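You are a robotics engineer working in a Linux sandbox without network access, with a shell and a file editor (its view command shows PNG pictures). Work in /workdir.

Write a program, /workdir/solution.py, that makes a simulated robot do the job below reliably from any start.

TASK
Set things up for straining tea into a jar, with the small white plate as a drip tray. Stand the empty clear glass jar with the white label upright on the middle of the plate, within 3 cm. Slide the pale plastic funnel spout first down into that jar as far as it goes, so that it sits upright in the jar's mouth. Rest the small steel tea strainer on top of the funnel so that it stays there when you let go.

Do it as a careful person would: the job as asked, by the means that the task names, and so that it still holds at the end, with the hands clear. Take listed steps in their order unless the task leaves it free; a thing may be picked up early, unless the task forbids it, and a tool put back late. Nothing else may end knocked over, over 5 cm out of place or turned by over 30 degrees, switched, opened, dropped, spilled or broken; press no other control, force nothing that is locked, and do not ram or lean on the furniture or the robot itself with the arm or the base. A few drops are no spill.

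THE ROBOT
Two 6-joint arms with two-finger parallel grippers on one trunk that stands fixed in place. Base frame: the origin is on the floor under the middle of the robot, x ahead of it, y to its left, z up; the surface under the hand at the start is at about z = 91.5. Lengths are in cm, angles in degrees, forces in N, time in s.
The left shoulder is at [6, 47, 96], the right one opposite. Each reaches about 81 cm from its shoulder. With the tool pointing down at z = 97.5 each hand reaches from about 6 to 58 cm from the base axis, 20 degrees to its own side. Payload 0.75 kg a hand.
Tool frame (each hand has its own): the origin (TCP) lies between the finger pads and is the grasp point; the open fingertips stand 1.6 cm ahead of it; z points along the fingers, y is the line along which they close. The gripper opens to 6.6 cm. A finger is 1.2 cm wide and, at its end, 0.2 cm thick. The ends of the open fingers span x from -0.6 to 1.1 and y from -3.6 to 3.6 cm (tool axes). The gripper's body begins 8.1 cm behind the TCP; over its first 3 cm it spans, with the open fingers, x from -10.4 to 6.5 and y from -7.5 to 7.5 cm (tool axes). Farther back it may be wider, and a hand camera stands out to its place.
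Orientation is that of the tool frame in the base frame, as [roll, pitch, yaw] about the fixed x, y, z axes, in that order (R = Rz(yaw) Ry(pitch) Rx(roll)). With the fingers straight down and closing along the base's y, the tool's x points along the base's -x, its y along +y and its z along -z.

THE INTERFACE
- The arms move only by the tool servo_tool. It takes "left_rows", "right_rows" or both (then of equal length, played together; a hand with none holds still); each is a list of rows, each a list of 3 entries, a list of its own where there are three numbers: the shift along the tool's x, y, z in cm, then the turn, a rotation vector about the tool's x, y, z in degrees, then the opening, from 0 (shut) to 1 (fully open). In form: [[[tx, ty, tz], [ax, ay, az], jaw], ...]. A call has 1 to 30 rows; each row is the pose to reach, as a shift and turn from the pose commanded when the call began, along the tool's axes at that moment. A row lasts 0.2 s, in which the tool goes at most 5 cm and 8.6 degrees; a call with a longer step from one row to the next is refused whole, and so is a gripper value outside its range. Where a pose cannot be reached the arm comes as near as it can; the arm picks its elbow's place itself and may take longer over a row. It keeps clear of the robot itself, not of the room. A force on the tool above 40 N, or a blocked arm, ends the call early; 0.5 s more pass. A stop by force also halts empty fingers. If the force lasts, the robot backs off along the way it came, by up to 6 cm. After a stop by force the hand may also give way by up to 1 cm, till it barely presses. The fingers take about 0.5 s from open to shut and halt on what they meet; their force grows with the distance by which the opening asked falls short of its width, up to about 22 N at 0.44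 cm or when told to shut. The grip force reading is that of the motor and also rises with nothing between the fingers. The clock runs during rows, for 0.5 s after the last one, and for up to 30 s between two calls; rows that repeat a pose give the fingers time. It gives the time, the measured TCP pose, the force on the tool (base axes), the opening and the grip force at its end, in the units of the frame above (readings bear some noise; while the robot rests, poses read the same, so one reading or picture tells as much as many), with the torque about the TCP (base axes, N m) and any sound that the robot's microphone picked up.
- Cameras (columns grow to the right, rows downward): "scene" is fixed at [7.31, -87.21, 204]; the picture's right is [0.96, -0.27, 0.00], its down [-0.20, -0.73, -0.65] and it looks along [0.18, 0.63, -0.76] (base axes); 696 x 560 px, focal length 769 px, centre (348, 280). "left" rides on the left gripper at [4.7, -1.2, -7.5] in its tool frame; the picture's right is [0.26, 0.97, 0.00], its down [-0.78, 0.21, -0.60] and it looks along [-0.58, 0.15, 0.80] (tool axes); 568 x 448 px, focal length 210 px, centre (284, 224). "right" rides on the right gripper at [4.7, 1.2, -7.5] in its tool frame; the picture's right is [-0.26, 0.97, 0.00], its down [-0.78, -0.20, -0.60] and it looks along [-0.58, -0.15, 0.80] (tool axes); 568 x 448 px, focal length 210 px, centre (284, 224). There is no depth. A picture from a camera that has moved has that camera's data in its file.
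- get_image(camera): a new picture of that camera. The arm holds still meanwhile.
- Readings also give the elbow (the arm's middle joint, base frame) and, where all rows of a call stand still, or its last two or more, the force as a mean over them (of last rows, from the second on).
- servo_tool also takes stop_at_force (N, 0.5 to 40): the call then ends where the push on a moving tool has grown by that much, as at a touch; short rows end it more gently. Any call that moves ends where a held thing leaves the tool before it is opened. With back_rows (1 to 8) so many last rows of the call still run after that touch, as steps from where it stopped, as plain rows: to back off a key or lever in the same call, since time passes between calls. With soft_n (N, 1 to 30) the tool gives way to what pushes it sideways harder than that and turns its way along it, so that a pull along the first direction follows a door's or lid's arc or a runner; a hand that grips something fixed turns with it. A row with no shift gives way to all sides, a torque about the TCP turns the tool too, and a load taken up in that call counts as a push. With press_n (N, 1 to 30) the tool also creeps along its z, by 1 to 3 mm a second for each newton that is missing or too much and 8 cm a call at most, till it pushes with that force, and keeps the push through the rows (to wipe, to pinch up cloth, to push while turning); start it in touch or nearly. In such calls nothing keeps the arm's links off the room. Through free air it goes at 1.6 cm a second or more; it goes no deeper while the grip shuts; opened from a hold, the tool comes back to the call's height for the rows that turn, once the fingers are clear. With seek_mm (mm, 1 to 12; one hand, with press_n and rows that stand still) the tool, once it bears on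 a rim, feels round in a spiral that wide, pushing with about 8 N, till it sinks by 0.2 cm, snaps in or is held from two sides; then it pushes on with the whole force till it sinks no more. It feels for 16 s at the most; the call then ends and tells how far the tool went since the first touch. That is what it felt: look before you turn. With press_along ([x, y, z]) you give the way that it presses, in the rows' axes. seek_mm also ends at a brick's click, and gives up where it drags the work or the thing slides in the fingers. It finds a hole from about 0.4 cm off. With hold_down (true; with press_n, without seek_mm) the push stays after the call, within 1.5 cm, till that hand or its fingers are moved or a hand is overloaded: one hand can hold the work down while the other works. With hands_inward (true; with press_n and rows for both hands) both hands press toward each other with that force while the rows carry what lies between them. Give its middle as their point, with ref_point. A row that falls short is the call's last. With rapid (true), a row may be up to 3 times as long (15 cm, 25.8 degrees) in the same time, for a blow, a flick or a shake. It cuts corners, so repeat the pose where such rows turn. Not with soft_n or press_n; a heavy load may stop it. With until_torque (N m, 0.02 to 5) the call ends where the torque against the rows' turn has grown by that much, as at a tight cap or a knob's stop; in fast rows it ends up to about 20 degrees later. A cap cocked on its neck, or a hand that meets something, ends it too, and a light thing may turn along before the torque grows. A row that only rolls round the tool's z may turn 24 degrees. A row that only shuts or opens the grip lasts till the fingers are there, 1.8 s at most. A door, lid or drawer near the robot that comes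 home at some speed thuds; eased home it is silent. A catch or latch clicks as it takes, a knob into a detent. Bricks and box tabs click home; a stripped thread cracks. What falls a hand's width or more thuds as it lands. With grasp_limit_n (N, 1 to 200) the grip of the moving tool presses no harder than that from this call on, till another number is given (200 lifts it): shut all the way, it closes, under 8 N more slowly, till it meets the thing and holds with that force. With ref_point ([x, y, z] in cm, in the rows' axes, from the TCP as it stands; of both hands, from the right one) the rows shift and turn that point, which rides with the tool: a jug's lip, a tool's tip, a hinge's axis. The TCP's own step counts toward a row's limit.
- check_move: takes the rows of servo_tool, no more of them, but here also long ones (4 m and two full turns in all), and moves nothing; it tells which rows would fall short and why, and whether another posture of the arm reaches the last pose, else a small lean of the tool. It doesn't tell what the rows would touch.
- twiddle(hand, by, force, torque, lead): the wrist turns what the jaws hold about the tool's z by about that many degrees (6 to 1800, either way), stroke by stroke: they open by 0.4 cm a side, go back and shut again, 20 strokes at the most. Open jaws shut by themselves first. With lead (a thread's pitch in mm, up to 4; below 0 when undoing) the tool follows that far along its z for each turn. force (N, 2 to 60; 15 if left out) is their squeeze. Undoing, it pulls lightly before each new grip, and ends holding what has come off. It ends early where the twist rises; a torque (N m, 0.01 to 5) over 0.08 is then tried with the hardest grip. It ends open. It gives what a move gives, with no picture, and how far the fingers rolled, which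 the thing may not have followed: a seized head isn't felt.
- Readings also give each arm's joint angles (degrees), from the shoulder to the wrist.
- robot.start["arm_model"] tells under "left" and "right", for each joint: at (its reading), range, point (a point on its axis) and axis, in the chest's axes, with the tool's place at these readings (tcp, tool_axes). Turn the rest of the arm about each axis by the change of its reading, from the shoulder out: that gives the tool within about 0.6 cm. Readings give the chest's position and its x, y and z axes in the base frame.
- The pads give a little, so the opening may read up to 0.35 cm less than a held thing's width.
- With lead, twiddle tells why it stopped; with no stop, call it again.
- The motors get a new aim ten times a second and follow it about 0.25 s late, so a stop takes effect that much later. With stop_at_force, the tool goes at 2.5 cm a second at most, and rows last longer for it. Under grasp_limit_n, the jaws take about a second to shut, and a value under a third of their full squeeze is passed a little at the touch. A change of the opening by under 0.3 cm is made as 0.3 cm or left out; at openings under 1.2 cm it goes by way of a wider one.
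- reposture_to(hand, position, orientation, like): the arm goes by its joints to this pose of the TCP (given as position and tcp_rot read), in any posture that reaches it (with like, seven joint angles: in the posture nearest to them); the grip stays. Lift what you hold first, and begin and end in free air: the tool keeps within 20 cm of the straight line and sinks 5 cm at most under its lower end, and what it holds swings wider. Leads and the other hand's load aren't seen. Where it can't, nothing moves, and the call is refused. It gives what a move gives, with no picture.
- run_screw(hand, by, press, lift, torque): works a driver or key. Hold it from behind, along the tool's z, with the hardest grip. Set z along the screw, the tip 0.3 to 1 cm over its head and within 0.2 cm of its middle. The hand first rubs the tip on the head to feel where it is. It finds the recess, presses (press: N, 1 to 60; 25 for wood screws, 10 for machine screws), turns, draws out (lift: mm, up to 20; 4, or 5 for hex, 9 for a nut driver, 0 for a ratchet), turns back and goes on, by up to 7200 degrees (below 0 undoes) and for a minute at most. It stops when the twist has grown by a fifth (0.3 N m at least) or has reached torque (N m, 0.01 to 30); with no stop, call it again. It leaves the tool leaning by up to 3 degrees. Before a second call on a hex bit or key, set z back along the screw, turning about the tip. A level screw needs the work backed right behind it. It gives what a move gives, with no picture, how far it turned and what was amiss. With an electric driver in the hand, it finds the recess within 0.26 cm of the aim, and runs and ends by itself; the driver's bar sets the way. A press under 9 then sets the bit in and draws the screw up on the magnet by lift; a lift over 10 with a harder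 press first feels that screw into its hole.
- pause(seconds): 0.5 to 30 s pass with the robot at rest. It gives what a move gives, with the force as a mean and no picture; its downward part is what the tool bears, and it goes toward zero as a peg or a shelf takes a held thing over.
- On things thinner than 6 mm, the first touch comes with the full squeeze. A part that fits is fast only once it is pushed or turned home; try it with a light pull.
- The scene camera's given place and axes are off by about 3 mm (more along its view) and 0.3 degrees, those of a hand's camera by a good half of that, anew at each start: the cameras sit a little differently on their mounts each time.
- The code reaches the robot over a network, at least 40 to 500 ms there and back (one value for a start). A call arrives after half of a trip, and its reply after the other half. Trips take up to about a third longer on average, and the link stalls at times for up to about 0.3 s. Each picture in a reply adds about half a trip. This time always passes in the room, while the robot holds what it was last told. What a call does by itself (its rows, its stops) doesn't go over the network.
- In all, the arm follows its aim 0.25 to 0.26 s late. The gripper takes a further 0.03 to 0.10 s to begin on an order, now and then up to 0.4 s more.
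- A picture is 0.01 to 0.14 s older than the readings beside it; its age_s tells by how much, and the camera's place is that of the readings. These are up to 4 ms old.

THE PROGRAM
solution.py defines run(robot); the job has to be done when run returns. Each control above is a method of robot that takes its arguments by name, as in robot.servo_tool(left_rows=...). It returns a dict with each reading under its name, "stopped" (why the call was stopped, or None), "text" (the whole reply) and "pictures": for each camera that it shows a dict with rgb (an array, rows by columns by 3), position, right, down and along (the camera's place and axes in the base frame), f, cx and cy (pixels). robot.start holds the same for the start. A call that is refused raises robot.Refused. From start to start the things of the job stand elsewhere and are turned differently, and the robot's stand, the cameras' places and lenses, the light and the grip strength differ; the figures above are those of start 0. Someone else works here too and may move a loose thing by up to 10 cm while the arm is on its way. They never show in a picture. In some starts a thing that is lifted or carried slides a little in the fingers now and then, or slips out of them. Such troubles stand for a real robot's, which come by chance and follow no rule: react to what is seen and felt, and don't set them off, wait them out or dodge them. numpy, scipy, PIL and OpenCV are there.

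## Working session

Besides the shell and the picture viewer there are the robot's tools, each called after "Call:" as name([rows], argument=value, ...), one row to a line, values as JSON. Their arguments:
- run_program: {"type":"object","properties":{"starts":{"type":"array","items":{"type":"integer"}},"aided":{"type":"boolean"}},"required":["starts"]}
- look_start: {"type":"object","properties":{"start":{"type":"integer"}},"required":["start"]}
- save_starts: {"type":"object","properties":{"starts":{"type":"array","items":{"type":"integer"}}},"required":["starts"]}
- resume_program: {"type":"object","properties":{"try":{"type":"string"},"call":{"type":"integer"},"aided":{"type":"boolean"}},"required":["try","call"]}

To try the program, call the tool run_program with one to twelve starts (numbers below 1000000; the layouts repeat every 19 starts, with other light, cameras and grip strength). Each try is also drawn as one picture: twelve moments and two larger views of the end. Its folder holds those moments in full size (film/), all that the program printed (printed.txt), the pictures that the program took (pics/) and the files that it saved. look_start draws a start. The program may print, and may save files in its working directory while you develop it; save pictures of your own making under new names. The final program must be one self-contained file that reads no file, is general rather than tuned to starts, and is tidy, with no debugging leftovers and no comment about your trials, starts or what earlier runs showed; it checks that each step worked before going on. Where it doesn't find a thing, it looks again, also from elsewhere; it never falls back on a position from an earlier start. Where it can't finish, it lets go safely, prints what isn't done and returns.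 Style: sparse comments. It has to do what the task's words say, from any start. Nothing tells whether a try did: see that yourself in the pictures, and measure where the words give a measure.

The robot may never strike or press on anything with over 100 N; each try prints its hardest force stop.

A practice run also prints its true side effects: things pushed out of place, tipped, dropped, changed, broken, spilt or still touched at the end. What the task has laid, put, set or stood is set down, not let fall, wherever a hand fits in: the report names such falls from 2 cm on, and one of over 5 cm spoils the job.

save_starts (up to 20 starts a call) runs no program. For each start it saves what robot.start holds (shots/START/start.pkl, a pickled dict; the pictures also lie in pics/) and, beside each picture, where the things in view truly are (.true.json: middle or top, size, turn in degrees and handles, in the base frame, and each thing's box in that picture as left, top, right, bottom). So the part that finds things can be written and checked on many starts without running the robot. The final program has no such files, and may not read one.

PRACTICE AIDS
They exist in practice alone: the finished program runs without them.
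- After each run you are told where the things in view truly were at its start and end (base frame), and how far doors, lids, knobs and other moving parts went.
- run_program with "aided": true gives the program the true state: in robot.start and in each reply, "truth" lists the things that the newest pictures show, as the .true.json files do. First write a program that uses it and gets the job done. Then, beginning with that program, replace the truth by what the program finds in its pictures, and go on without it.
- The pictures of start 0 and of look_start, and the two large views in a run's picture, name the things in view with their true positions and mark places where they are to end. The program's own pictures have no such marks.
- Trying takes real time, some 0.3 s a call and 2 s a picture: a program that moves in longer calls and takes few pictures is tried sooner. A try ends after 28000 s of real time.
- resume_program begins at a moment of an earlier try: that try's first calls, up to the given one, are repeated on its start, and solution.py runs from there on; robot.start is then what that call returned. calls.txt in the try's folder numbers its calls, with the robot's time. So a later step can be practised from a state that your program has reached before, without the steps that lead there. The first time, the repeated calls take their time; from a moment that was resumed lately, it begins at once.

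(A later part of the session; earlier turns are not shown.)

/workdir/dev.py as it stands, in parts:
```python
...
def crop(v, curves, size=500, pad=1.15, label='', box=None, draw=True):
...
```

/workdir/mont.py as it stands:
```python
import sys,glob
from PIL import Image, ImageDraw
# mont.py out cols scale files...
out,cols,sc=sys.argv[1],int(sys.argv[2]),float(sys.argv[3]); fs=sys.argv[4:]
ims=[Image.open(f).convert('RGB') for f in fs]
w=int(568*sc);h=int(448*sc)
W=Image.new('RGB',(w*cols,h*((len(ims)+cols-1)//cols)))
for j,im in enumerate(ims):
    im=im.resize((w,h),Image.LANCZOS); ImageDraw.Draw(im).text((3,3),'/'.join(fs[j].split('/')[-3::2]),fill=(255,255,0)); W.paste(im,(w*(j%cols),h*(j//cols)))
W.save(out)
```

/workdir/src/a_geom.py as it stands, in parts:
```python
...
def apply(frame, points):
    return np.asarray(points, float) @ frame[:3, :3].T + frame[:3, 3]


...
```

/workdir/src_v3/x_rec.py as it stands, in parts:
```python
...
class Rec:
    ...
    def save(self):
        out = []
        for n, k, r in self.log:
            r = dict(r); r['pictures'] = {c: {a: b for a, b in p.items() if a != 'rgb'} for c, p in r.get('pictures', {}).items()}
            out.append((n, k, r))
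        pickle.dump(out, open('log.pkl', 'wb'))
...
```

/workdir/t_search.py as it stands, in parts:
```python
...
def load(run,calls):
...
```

View /workdir/runs/026_start124/film.png

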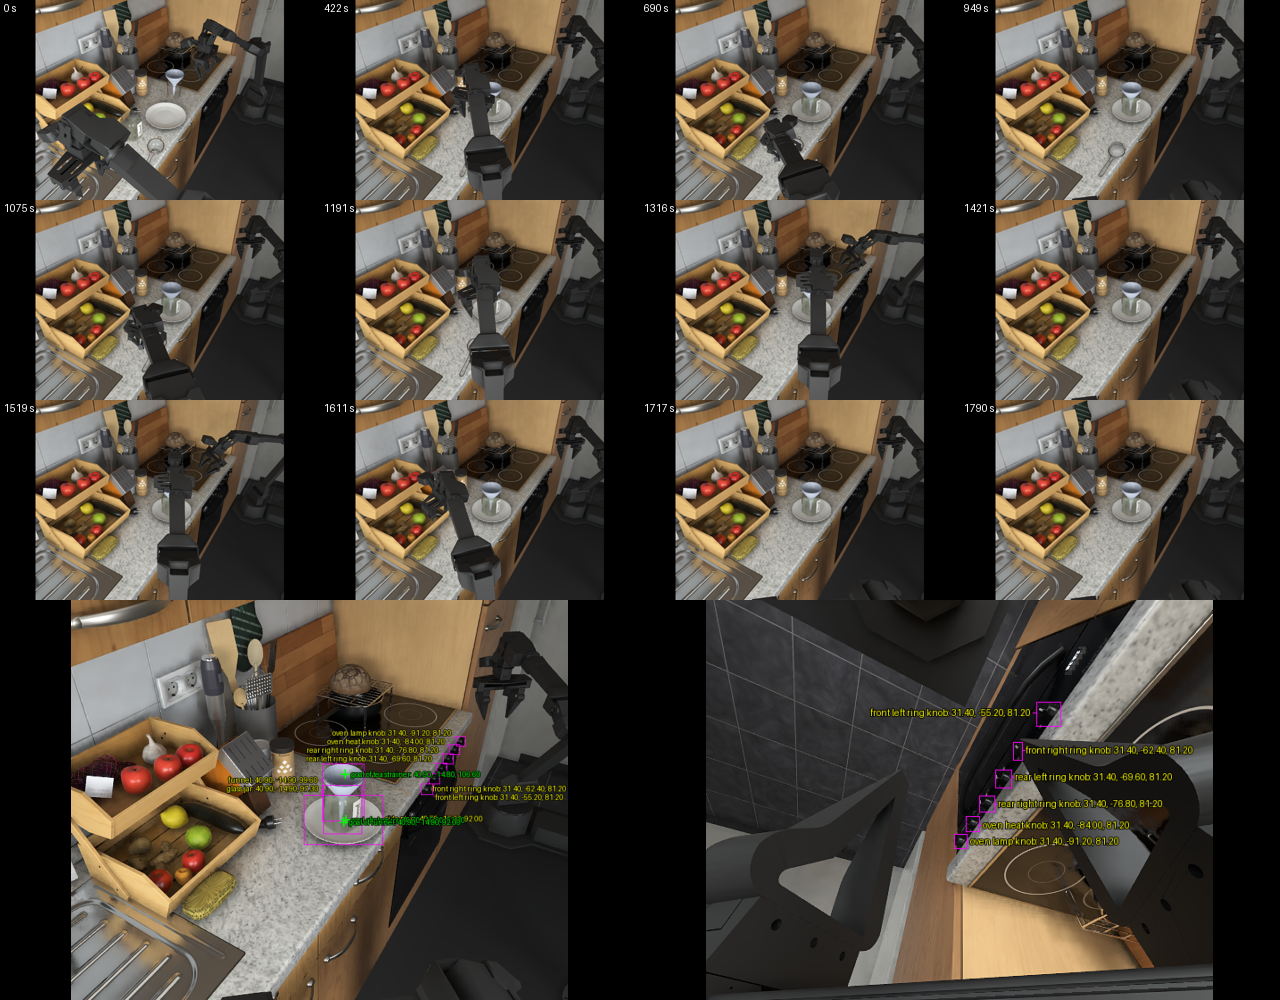

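```bash
cd /workdir; cat runs/026_start124/calls.txt | sed -n 20,260p | awk '{printf "%s:%s:%s ", $1,$2,substr($4,1,1)}'; ls runs/026_start124/pics | grep png | head -130 | sed 's/.png//' | tr '\n' ' '; cat t_pic.py
```

```text
20:58.3:s 21:58.7:g 22:59.6:g 23:64.3:s 24:64.6:g 25:65.5:g 26:69.2:s 27:69.5:g 28:70.3:g 29:75.0:s 30:77.0:s 31:79.8:s 32:80.0:g 33:81.0:g 34:85.7:s 35:85.9:g 36:86.9:g 37:94.7:s 38:94.9:g 39:95.6:g 40:99.0:s 41:100.2:s 42:101.4:s 43:101.7:g 44:102.3:g 45:106.1:s 46:107.3:s 47:108.5:s 48:110.0:s 49:111.6:s 50:112.7:s 51:112.9:g 52:119.7:s 53:121.6:s 54:123.1:s 55:125.2:s 56:130.8:s 57:133.6:s 58:133.9:g 59:137.7:s 60:138.0:g 61:139.0:g 62:146.4:s 63:146.7:g 64:147.7:g 65:156.0:s 66:162.9:s 67:164.2:s 68:164.5:g 69:165.3:g 70:169.3:s 71:169.6:g 72:170.4:g 73:174.6:s 74:176.6:s 75:183.5:s 76:184.8:s 77:190.9:s 78:191.2:g 79:192.1:g 80:195.2:s 81:198.0:s 82:198.3:g 83:198.9:g 84:202.7:s 85:203.0:g 86:203.8:g 87:207.9:s 88:209.1:s 89:210.3:s 90:211.8:s 91:213.4:s 92:214.6:s 93:214.8:g 94:221.5:s 95:223.9:s 96:225.9:s 97:227.8:s 98:233.4:s 99:235.7:s 100:235.9:g 101:239.6:s 102:239.9:g 103:241.0:g 104:248.8:s 105:249.1:g 106:250.3:g 107:258.2:s 108:265.2:s 109:266.1:s 110:266.4:g 111:267.2:g 112:270.7:s 113:271.0:g 114:271.8:g 115:276.5:s 116:277.6:s 117:279.2:s 118:280.7:s 119:281.0:g 120:288.1:s 121:291.5:s 122:292.7:s 123:293.8:s 124:294.1:g 125:295.4:g 126:296.3:g 127:305.5:s 128:305.7:g 129:307.2:g 130:308.1:g 131:315.4:s 132:316.8:s 133:318.8:s 134:320.2:s 135:323.6:s 136:323.9:g 137:324.6:g 138:325.6:g 139:333.5:s 140:336.9:s 141:337.2:g 142:338.1:g 143:345.8:s 144:346.1:g 145:347.1:g 146:351.3:s 147:351.5:g 148:352.4:g 149:357.5:s 150:358.6:s 151:359.8:s 152:361.4:s 153:364.1:s 154:364.4:g 155:372.6:s 156:376.8:s 157:377.1:g 158:378.9:g 159:379.9:g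 160:388.6:s 161:389.9:s 162:390.2:g 163:392.0:g 164:392.9:g 165:399.6:s 166:401.0:s 167:403.0:s 168:406.8:s 169:407.1:g 170:407.8:g 171:408.6:g 172:417.6:s 173:420.7:s 174:420.9:g 175:422.0:g 176:425.8:s 177:426.0:g 178:426.8:g 179:430.2:s 180:431.4:s 181:431.6:g 182:432.4:g 183:436.4:s 184:437.5:s 185:439.1:s 186:440.9:s 187:441.1:g 188:443.8:s 189:444.9:s 190:448.1:s 191:449.4:s 192:451.4:s 193:454.3:s 194:460.0:s 195:460.2:g 196:461.2:g 197:462.2:g 198:471.4:s 199:474.4:s 200:474.7:g 201:478.6:s 202:478.8:g 203:480.0:g 204:487.1:s 205:487.4:g 206:488.2:g 207:492.6:s 208:492.8:g 209:493.5:g 210:497.2:s 211:498.4:s 212:498.6:g 213:499.1:g 214:504.0:s 215:505.1:s 216:506.7:s 217:508.4:s 218:508.7:g 219:511.5:s 220:514.6:s 221:515.7:s 222:517.6:s 223:520.5:s 224:526.2:s 225:526.4:g 226:527.4:g 227:528.4:g 228:537.2:s 229:540.3:s 230:540.5:g 231:544.3:s 232:544.5:g 233:545.4:g 234:552.5:s 235:552.8:g 236:553.5:g 237:558.5:s 238:558.7:g 239:559.7:g 240:566.1:s 241:566.4:g 242:567.1:g 243:571.4:s 244:571.7:g 245:572.2:g 246:576.9:s 247:578.1:s 248:579.4:s 249:580.3:s 250:581.7:s 251:583.6:s 252:586.5:s 253:592.2:s 254:592.4:g 255:593.3:g 256:594.2:g 257:602.9:s 258:606.0:s 259:606.2:g 260:607.2:g 000_left 000_right 000_scene 004_scene 005_scene 007_left 010_left 012_left 017_right 020_right 022_right 025_scene 028_left 029_scene 031_left 032_scene 034_left 035_scene 040_left 041_scene 043_left 044_scene 047_left 048_scene 053_left 054_scene 062_left 071_left 074_left 075_scene 078_left 079_scene 085_right 086_scene 088_right 089_scene 096_left 097_scene 100_left 101_scene 103_left 104_scene 112_left 120_left 123_left 124_scene 126_left 127_scene 132_right 133_scene 135_right 136_scene 141_right 147_right 148_left 149_scene 151_right 152_left 153_scene 159_left 160_right 162_scene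 165_right 166_scene 168_right 169_scene 171_right 172_scene 178_right 182_right 183_left 184_scene 187_right 188_left 189_scene 194_left 195_right 196_scene 199_left 200_scene 202_left 203_scene 206_left 207_scene 212_left 221_left 222_right 223_scene 226_left 228_left 229_scene 231_left 232_scene 234_left 235_scene 238_left 239_scene 244_left 252_left 253_right 254_scene 257_left 259_left 260_scene 262_left 263_scene 265_left 266_scene 268_left 269_scene 271_left 272_scene 281_left 282_right 283_scene 286_left 287_scene 289_left 290_scene 292_left 293_scene 298_left 305_left 306_right 307_scene 310_left 312_left 313_scene 315_left 317_left import sys, dev, pickle, glob, os, subprocess
run=sys.argv[1]; L=pickle.load(open(run+'/log.pkl','rb'))
fs=[f for f in sorted(glob.glob(run+'/pics/*.png')) if not os.path.basename(f).startswith('000')]
idx=[i for i,(n,k,r) in enumerate(L) if n!='start' and r['pictures']]
m=dict(zip(idx,fs))
subprocess.run(['python3','mont.py','pics/m.png',sys.argv[2],sys.argv[3]]+[m[int(a)] for a in sys.argv[4:]])
```

```bash
cd /workdir && python3 - <<'EOF'
from PIL import Image, ImageDraw
ns=['029','035','041','054','075','079','086','089','097','104','124','127']
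m=Image.new('RGB',(4*450,3*400))
for i,n in enumerate(ns):
    im=Image.open(f'runs/026_start124/pics/{n}_scene.png').crop((230,160,455,360)).resize((450,400),Image.LANCZOS)
    ImageDraw.Draw(im).text((5,5),n,fill='yellow'); m.paste(im,(450*(i%4),400*(i//4)))
m.save('pics/m.png')
EOF
```

```text
(no output)
```

View /workdir/pics/m.png

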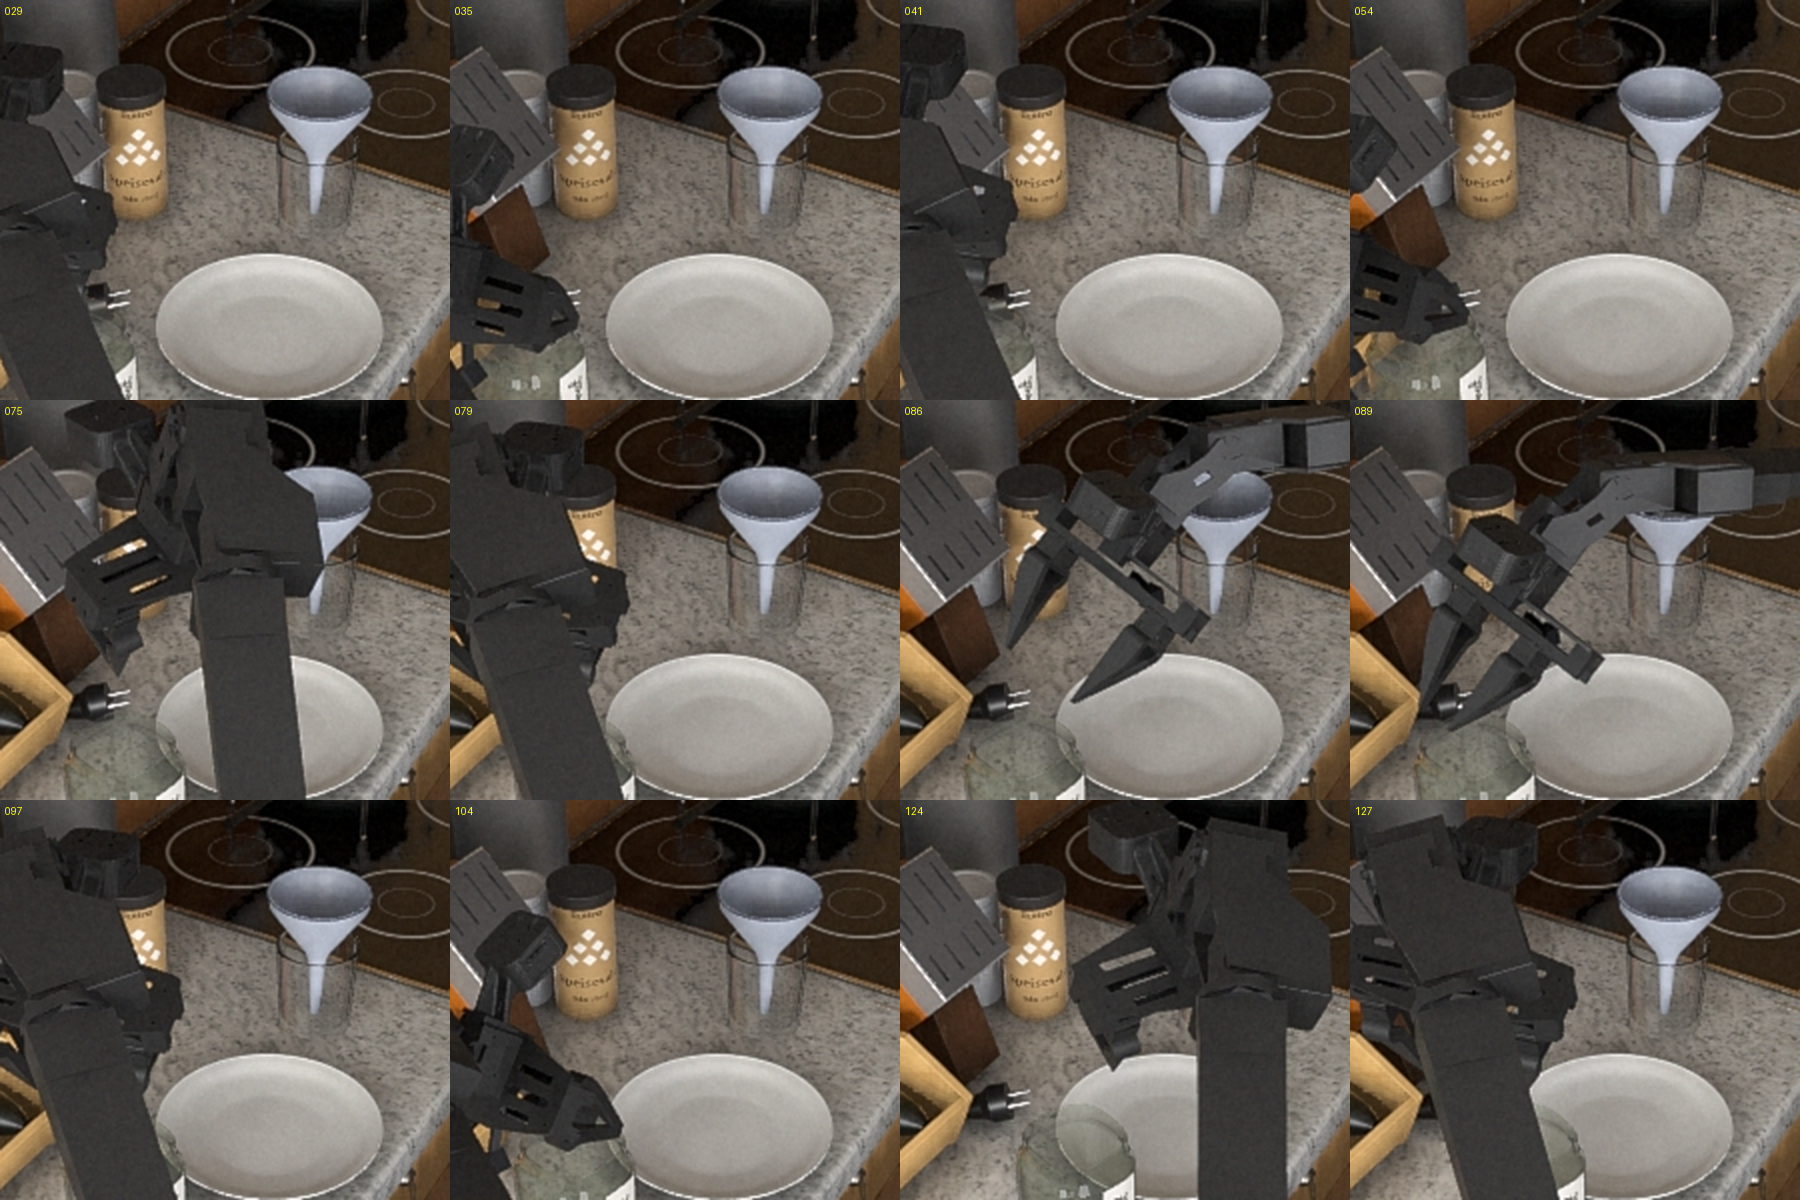

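```bash
cd /workdir && python3 - <<'EOF'
from PIL import Image, ImageDraw
ns=['133','136','149','153','162','166']
m=Image.new('RGB',(3*500,2*460))
for i,n in enumerate(ns):
    im=Image.open(f'runs/026_start124/pics/{n}_scene.png').crop((230,180,480,410)).resize((500,460),Image.LANCZOS)
    ImageDraw.Draw(im).text((5,5),n,fill='yellow'); m.paste(im,(500*(i%3),460*(i//3)))
m.save('pics/m.png')
EOF
```

```text
(no output)
```

View /workdir/pics/m.png

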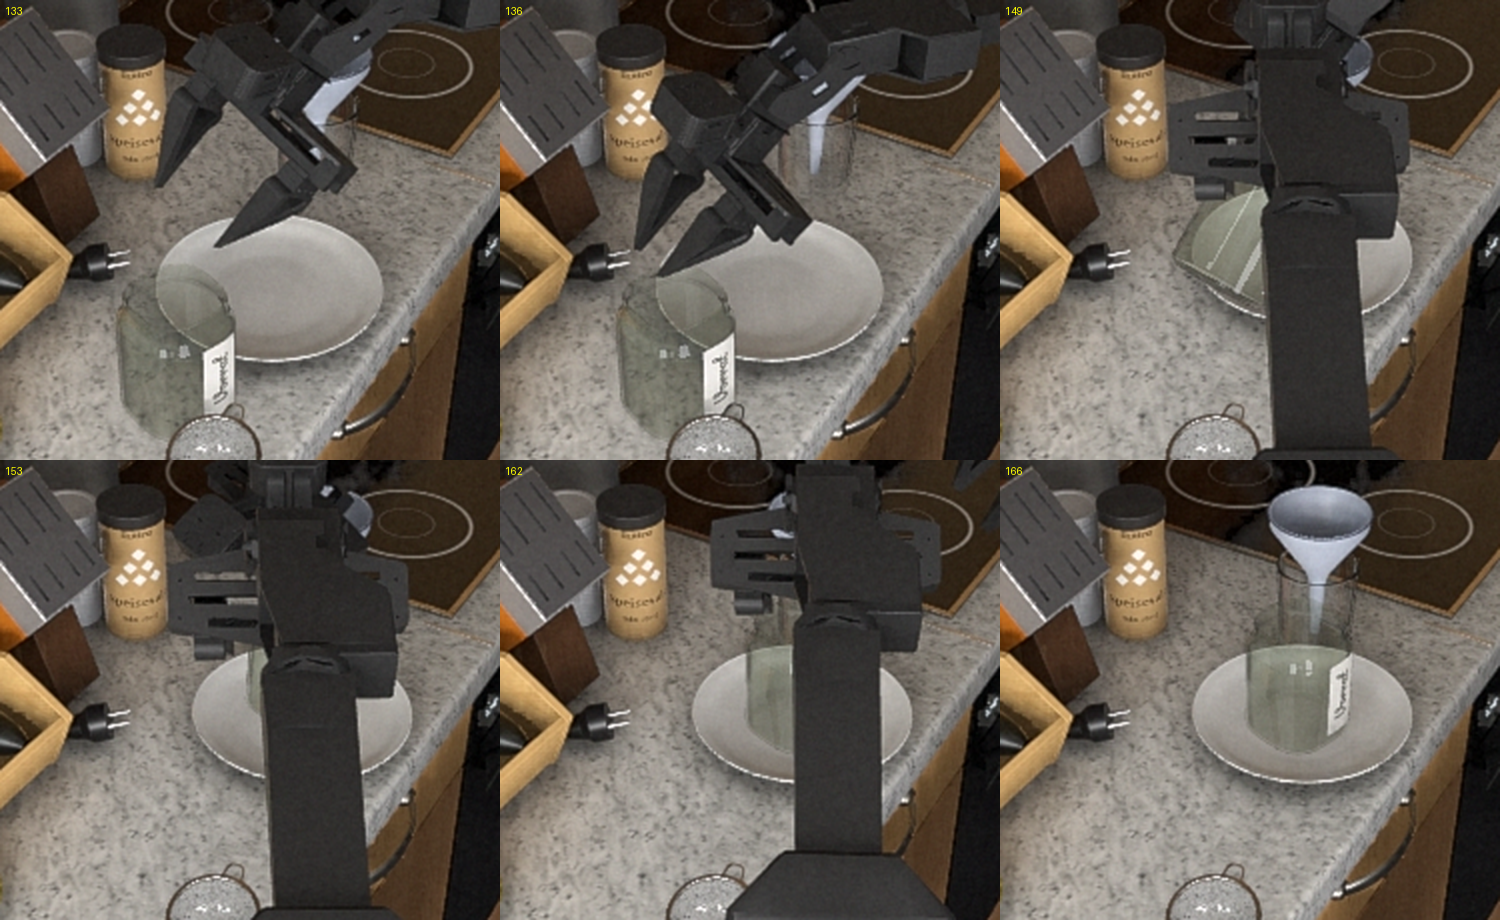

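```bash
cd /workdir && grep -l "plate is not\|funnel is not" runs/*/printed.txt; cat runs/0[12]*/printed.txt | grep "Trying" | sort | uniq -c | sort -rn; cat > solution.py <<'EOF'
import numpy as np
from scipy.spatial.transform import Rotation as R
def show(tag, r):
    T = {t['name']: t for t in r['truth'] if 'centre' in t}
    j = T.get('glass jar'); print(tag, j and (j['centre'], j['yaw'], j['tilt']), T.get('side plate', {}).get('centre'), [r.get('right_' + k) for k in ('position', 'tcp_rot', 'opening', 'grip_force')], r.get('stopped'))
def run(robot):
    r = robot.start; show('start', r)
    show('pic', robot.get_image(camera='scene'))
    show('pic', robot.get_image(camera='right'))
    rot = R.from_euler('xyz', r['right_tcp_rot'], degrees=True).inv()
    for k in range(5):
        show('move', robot.servo_tool(right_rows=[[rot.apply([-0.1 * i, -1.2 * i, 0.05 * i]).tolist(), [0, 0, 0], 0] for i in (1, 2)]))
        show('pic', robot.get_image(camera='scene'))
EOF
```

```text
runs/010_start1/printed.txt
runs/015_start20/printed.txt
runs/017_start3604/printed.txt
     12 Trying again: the strainer is out of reach.
     11 Trying again: the strainer needs a new grip.
     11 Trying again: the jar slipped.
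     11 Trying again: the jar is not where it was.
      8 Trying again: the strainer is not where it was.
      7 Trying again: the funnel is out of reach.
      6 Trying again: the jar is out of reach.
      5 Trying again: the strainer slipped.
      5 Trying again: stopped in row 13 (left hand): the force on the tool passed its limit at 40 N (the readings are from after the stop); the commanded pose is now the measured one.
      4 Trying again: stopped in row 12 (left hand): the force on the tool passed its limit at 40 N (the readings are from after the stop); the commanded pose is now the measured one.
      3 Trying again: the funnel slipped.
      2 Trying again: the strainer is nowhere to be seen.
      2 Trying again: the right arm fell short.
      2 Trying again: the funnel needs a new grip.
      2 Trying again: the funnel is not where it was.
      2 Trying again: the fingers missed the strainer.
      2 Trying again: the fingers met the jar too soon.
      1 Trying again: the jar needs a new grip.
      1 Trying again: stopped in row 2 (left hand): the force on the tool passed its limit at 40 N (the readings are from after the stop).
      1 Trying again: stopped in row 17 (left hand): the force on the tool passed its limit at 40 N (the readings are from after the stop); the commanded pose is now the measured one.
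      1 Trying again: stopped in row 1 (left hand): the held thing left the tool; the commanded pose is now the measured one.
```

Call:
resume_program(try="026_start124", call=120, aided=true)

```text
start 124: the program ran to its end; ended at 297 s after 12 calls; force stops 0; side effects: plate was pushed out of place; glass jar is still touched; picture: runs/027_start124/film.png
truly, at the start (base frame, cm): glass jar middle [48.2, 8.0, 96.7], turned -99.0 degrees; side plate middle [41.0, -10.0, 92.0], turned -90.0 degrees; funnel middle [46.0, -28.0, 99.0], turned -90.0 degrees; glass jar top [48.2, 8.0, 91.4], turned -99.0 degrees; tea strainer middle [33.3, 15.5, 93.4], turned -83.0 degrees; tumbler middle [46.0, -28.0, 95.6], turned -90.0 degrees; salt lid middle [62.8, -21.2, 104.8], turned -142.0 degrees; teapot lid middle [57.8, 61.6, 92.5], turned -80.0 degrees; blender plug middle [56.2, -4.3, 92.7], turned -58.0 degrees; scouring sponge middle [53.0, 21.0, 92.4]; salt canister middle [62.8, -21.2, 98.1], turned -142.0 degrees
truly, at the end (base frame, cm): glass jar middle [40.5, -4.4, 99.6], turned -107.0 degrees; side plate middle [40.8, -15.7, 92.0], turned -90.0 degrees; funnel middle [46.0, -28.2, 99.0], turned -89.0 degrees; glass jar top [41.2, -2.1, 94.9], turned -107.0 degrees; tea strainer middle [33.3, 15.5, 93.4], turned -83.0 degrees; blender plug middle [56.2, -4.3, 92.7], turned -58.0 degrees; salt lid middle [62.8, -21.2, 104.8], turned -142.0 degrees; salt canister middle [62.8, -21.2, 98.1], turned -142.0 degrees; courgette middle [68.1, 3.2, 95.0], turned -90.0 degrees; slotted wooden block middle [69.6, -9.5, 100.8], turned -90.0 degrees; utensil drawer middle [51.1, -14.5, 77.5], slid to 0.0 (shut 0.0, open 37.0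); lime middle [64.6, 11.2, 96.0], turned -89.0 degrees; icing sugar tub middle [69.5, -19.7, 97.4], turned -120.0 degrees; tomato middle [70.7, 4.0, 112.0], turned 61.0 degrees; tomato middle [60.4, 17.4, 95.4], turned 110.0 degrees; scouring sponge middle [53.0, 21.0, 92.4]
truly, parts that move: front right ring knob turns from 0 (shut) to 180 (open) degrees: 0 at the start, 0 to 0 on the way, 0 at the end; front left ring knob turns from 0 (shut) to 180 (open) degrees: 0 at the start, 0 to 0 on the way, 0 at the end; rear left ring knob turns from 0 (shut) to 180 (open) degrees: 0 at the start, 0 to 0 on the way, 0 at the end; rear right ring knob turns from 0 (shut) to 180 (open) degrees: 0 at the start, 0 to 0 on the way, 0 at the end; oven heat knob turns from 0 (shut) to 220 (open) degrees: 0 at the start, 0 to 0 on the way, 0 at the end; oven lamp knob turns from 0 (shut) to 60 (open) degrees: 0 at the start, 0 to 0 on the way, 0 at the end; utensil drawer slides from 0 (shut) to 370 (open) mm: 0 at the start, 0 to 0 on the way, 0 at the end
start ([41.5, 5.2, 99.4], -116.0, 3) [41.0, -10.0, 92.0] [[44.15, 3.57, 105.02], [-161.0, 38.5, -101.6], 0.44, 24.1] None
pic ([41.5, 5.2, 99.4], -116.0, 3) [41.0, -10.0, 92.0] [None, None, None, None] None
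pic ([41.5, 5.2, 99.4], -116.0, 3) [41.0, -10.0, 92.0] [None, None, None, None] None
move ([41.1, 3.4, 97.8], -117.0, 2) [40.9, -10.9, 92.0] [[43.88, 1.76, 103.44], [-162.5, 37.3, -102.5], 0.46, 24.1] None
pic ([41.1, 3.4, 97.8], -117.0, 2) [40.9, -10.9, 92.0] [None, None, None, None] None
move ([41.1, 1.0, 98.1], -117.0, 2) [40.8, -13.2, 92.0] [[43.81, -0.65, 103.74], [-162.4, 37.4, -102.5], 0.44, 24.0] None
pic ([41.1, 1.0, 98.1], -117.0, 2) [40.8, -13.2, 92.0] [None, None, None, None] None
move ([40.9, -1.0, 98.6], -114.0, 8) [40.8, -14.6, 92.0] [[43.55, -3.02, 104.13], [-162.5, 37.8, -102.6], 0.44, 23.8] None
pic ([40.9, -1.0, 98.6], -114.0, 8) [40.8, -14.6, 92.0] [None, None, None, None] None
move ([40.5, -2.8, 99.1], -111.0, 16) [40.7, -15.5, 92.0] [[43.18, -5.26, 104.44], [-162.9, 38.2, -102.9], 0.44, 23.6] None
pic ([40.5, -2.8, 99.1], -111.0, 16) [40.7, -15.5, 92.0] [None, None, None, None] None
move ([40.5, -4.4, 99.6], -107.0, 28) [40.8, -15.7, 92.0] [[42.97, -7.58, 104.6], [-163.1, 38.3, -103.0], 0.42, 24.2] None
pic ([40.5, -4.4, 99.6], -107.0, 28) [40.8, -15.7, 92.0] [None, None, None, None] None
```

```bash
cd /workdir && cat > t_carry.py <<'EOF'
import pickle, glob, numpy as np, re, sys, os
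np.set_printoptions(precision=1,suppress=True,linewidth=200)
for run in sys.argv[1:]:
    if not os.path.exists(run+'/log.pkl'): continue
    L=pickle.load(open(run+'/log.pkl','rb')); T=open(run+'/log.txt').read().split('\n')
    g=[(int(l.split()[1]),l.split()[2],l.split()[3]) for l in T if l.startswith('GRIP')]
    if len(g)<2: continue
    a,side,_=g[0]; b=g[1][0]; out=[]
    for i in range(a,b):
        n,k,r=L[i]
        if n=='servo_tool' and side+'_rows' in k:
            j=[t for t in r['truth'] if t['name']=='glass jar' and 'centre' in t]
            out.append(f"{len(k[side+'_rows'])}:{r[side+'_position'][2]-L[a][2][side+'_position'][2]:.1f}"+(f"/{j[0]['centre'][2]-96.7-0.073*j[0]['tilt']:.1f}" if j else ''))
    print(run[5:],side,' '.join(out))
EOF
python3 t_carry.py runs/01[4-8]* runs/022* runs/024*
```

```text
014_start10 right 3:0.0/-0.8 6:3.5/0.0 30:5.4/0.0 5:5.0/0.0
014_start12 left 3:0.0/0.0 4:3.2/2.5 24:2.4/2.1 16:0.8/0.6
014_start15 left 3:0.0/0.0 4:2.7/2.6 16:2.8/2.8 11:0.6/0.6
014_start3 left 3:0.0/0.0 4:3.0/2.4 18:3.2/3.2 12:0.5/0.6
014_start4 left 3:0.0/0.0 4:2.8/2.5 17:2.8/2.7 2:2.3/2.3 10:0.6/0.6
014_start7 left 3:0.0/0.0 4:2.8/2.7 18:3.2/3.2 2:3.2/3.3 11:0.5/0.6
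015_start17 left 3:0.0/0.0 4:1.9/1.4 3:3.9/0.0
015_start18 left 3:0.0/0.0 6:4.3/0.0 15:7.6/0.0 12:7.7/0.0 7:2.3/0.0 4:1.2/0.0 2:0.5/0.0 3:-1.0/0.0 3:0.6/0.0 2:0.2/0.0 9:-3.1/0.0 2:-3.7/0.0
015_start20 left 3:0.0/0.0 4:3.1/2.8 19:2.6/2.4 10:0.8/0.6
015_start21 left 3:0.0/0.0 4:3.1/2.9 15:3.0/2.9 10:0.7/0.6
015_start29 left 3:0.0/-0.0 4:2.2/1.1 3:2.5/1.5 2:2.6/1.6 25:2.8/2.8 2:3.4/3.3 11:0.9/0.7
016_start22 left 3:0.0/0.1 4:3.1/3.1 18:3.5/3.5 2:2.9/2.8 14:0.7/0.6
016_start23 left 3:0.0/0.0 4:3.4/3.0 18:2.6/2.7 2:2.8/2.9 9:0.3/0.6
016_start24 left 3:0.0/0.0 4:3.3/2.4 18:2.5/2.7 2:1.7/1.8 11:0.7/0.6
016_start25 left 3:0.0/0.0 4:2.8/1.1 23:0.8/0.6 4:3.2/3.1 11:0.5/0.6
016_start26 left 3:0.0/0.0 4:3.2/2.8 16:3.0/3.1 2:2.7/2.8 10:0.4/0.6
016_start27 left 3:0.0/-0.1 4:2.6/2.5 17:3.5/3.6 2:3.2/3.4 11:0.5/0.6
016_start35 left 3:0.0/0.0 4:2.9/2.6 15:3.1/3.1 2:2.8/2.7 9:0.6/0.6
017_start1000 left 3:0.0/0.0 4:2.6/2.4 19:3.4/3.5 2:2.3/2.5 12:0.6/0.6
017_start1001 left 3:0.0/0.0 4:3.0/3.0 17:3.0/2.9 10:0.6/0.5
017_start2400 left 3:0.0/-0.0 4:1.8/0.8 3:2.2/1.2 2:3.2/2.3 8:3.6/3.3 3:3.8/0.3 4:3.9/0.3
017_start2601 left 3:0.0/0.0 4:2.7/2.7 2:2.7/2.7 11:3.8/3.7 3:3.9/0.6 4:3.9/0.6
017_start3303 left 3:0.0/0.0 4:3.1/2.9 15:2.7/2.6 10:0.8/0.6
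017_start3604 left 3:0.0/0.0 4:2.9/2.2 23:1.7/1.5 3:3.0/2.8 10:1.7/1.4
017_start4605 left 3:0.0/0.0 4:3.0/2.9 16:3.7/-0.4
018_start1001 left 3:0.0/0.0 4:2.9/2.9 18:2.7/2.6 9:0.7/0.6
018_start28 left 3:0.0/0.0 4:2.0/0.5 3:2.8/1.4 13:3.8/3.9 2:2.7/2.7 10:0.6/0.6
018_start30 left 3:0.0/0.0 6:5.7/0.0 11:8.7/0.0 11:5.0/0.0 4:-0.6/0.0 2:-0.2/0.0 6:-4.0/0.0 2:-4.0/0.0
018_start31 left 3:0.0/-0.1 4:3.2/2.7 23:1.6/1.5 3:3.1/3.0 10:0.7/0.6
018_start32 left 3:0.0/-0.1 4:3.0/2.3 17:2.9/3.0 10:0.5/0.6
018_start3604 left 3:0.0/0.0 4:2.9/1.6 23:1.3/0.6 3:2.9/2.4 10:0.8/0.7
018_start4605 left 3:0.0/-0.0 4:3.0/3.0 16:2.9/3.0 11:0.3/0.6
022_start28 left 3:0.0/0.0 4:2.5/2.4 2:2.8/2.6 16:3.4/3.4 2:2.9/2.9 9:0.5/0.6
022_start33 left 3:0.0/0.0 4:2.6/2.4 17:2.6/2.6 9:0.6/0.6
022_start34 left 3:0.0/-0.1 4:3.0/2.9 16:3.4/3.5 2:3.1/3.1 10:0.5/0.6
022_start36 left 3:0.0/0.0 4:1.9/1.8 3:2.5/2.4 2:3.3/3.2 13:4.0/3.8 2:3.4/3.2 13:0.8/0.6
022_start37 left 3:0.0/-0.0 4:2.5/2.5 2:2.5/2.5 14:3.1/3.1 2:2.8/2.6 14:0.9/0.6
022_start38 left 3:0.0/0.0 4:2.6/2.4 17:3.1/3.2 2:1.9/2.0 10:0.6/0.6
022_start39 left 3:0.0/0.0 4:3.3/3.1 18:2.6/1.9 30:1.2/0.6 2:1.2/0.6
024_start115 left 3:0.0/-0.1 4:3.6/3.5 21:2.8/2.0 11:1.2/0.6
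024_start116 left 3:0.0/0.0 4:3.0/-0.0 23:3.2/1.7 2:3.9/2.3 10:2.2/0.6
024_start117 left 3:0.0/0.0 4:3.1/2.2 18:2.8/2.1 16:0.8/0.6
024_start118 left 3:0.0/-0.1 4:3.0/2.9 17:3.2/3.3 9:0.4/0.6
024_start119 left 3:0.0/0.0 4:3.5/2.9 18:2.9/2.8 9:0.6/0.6
```

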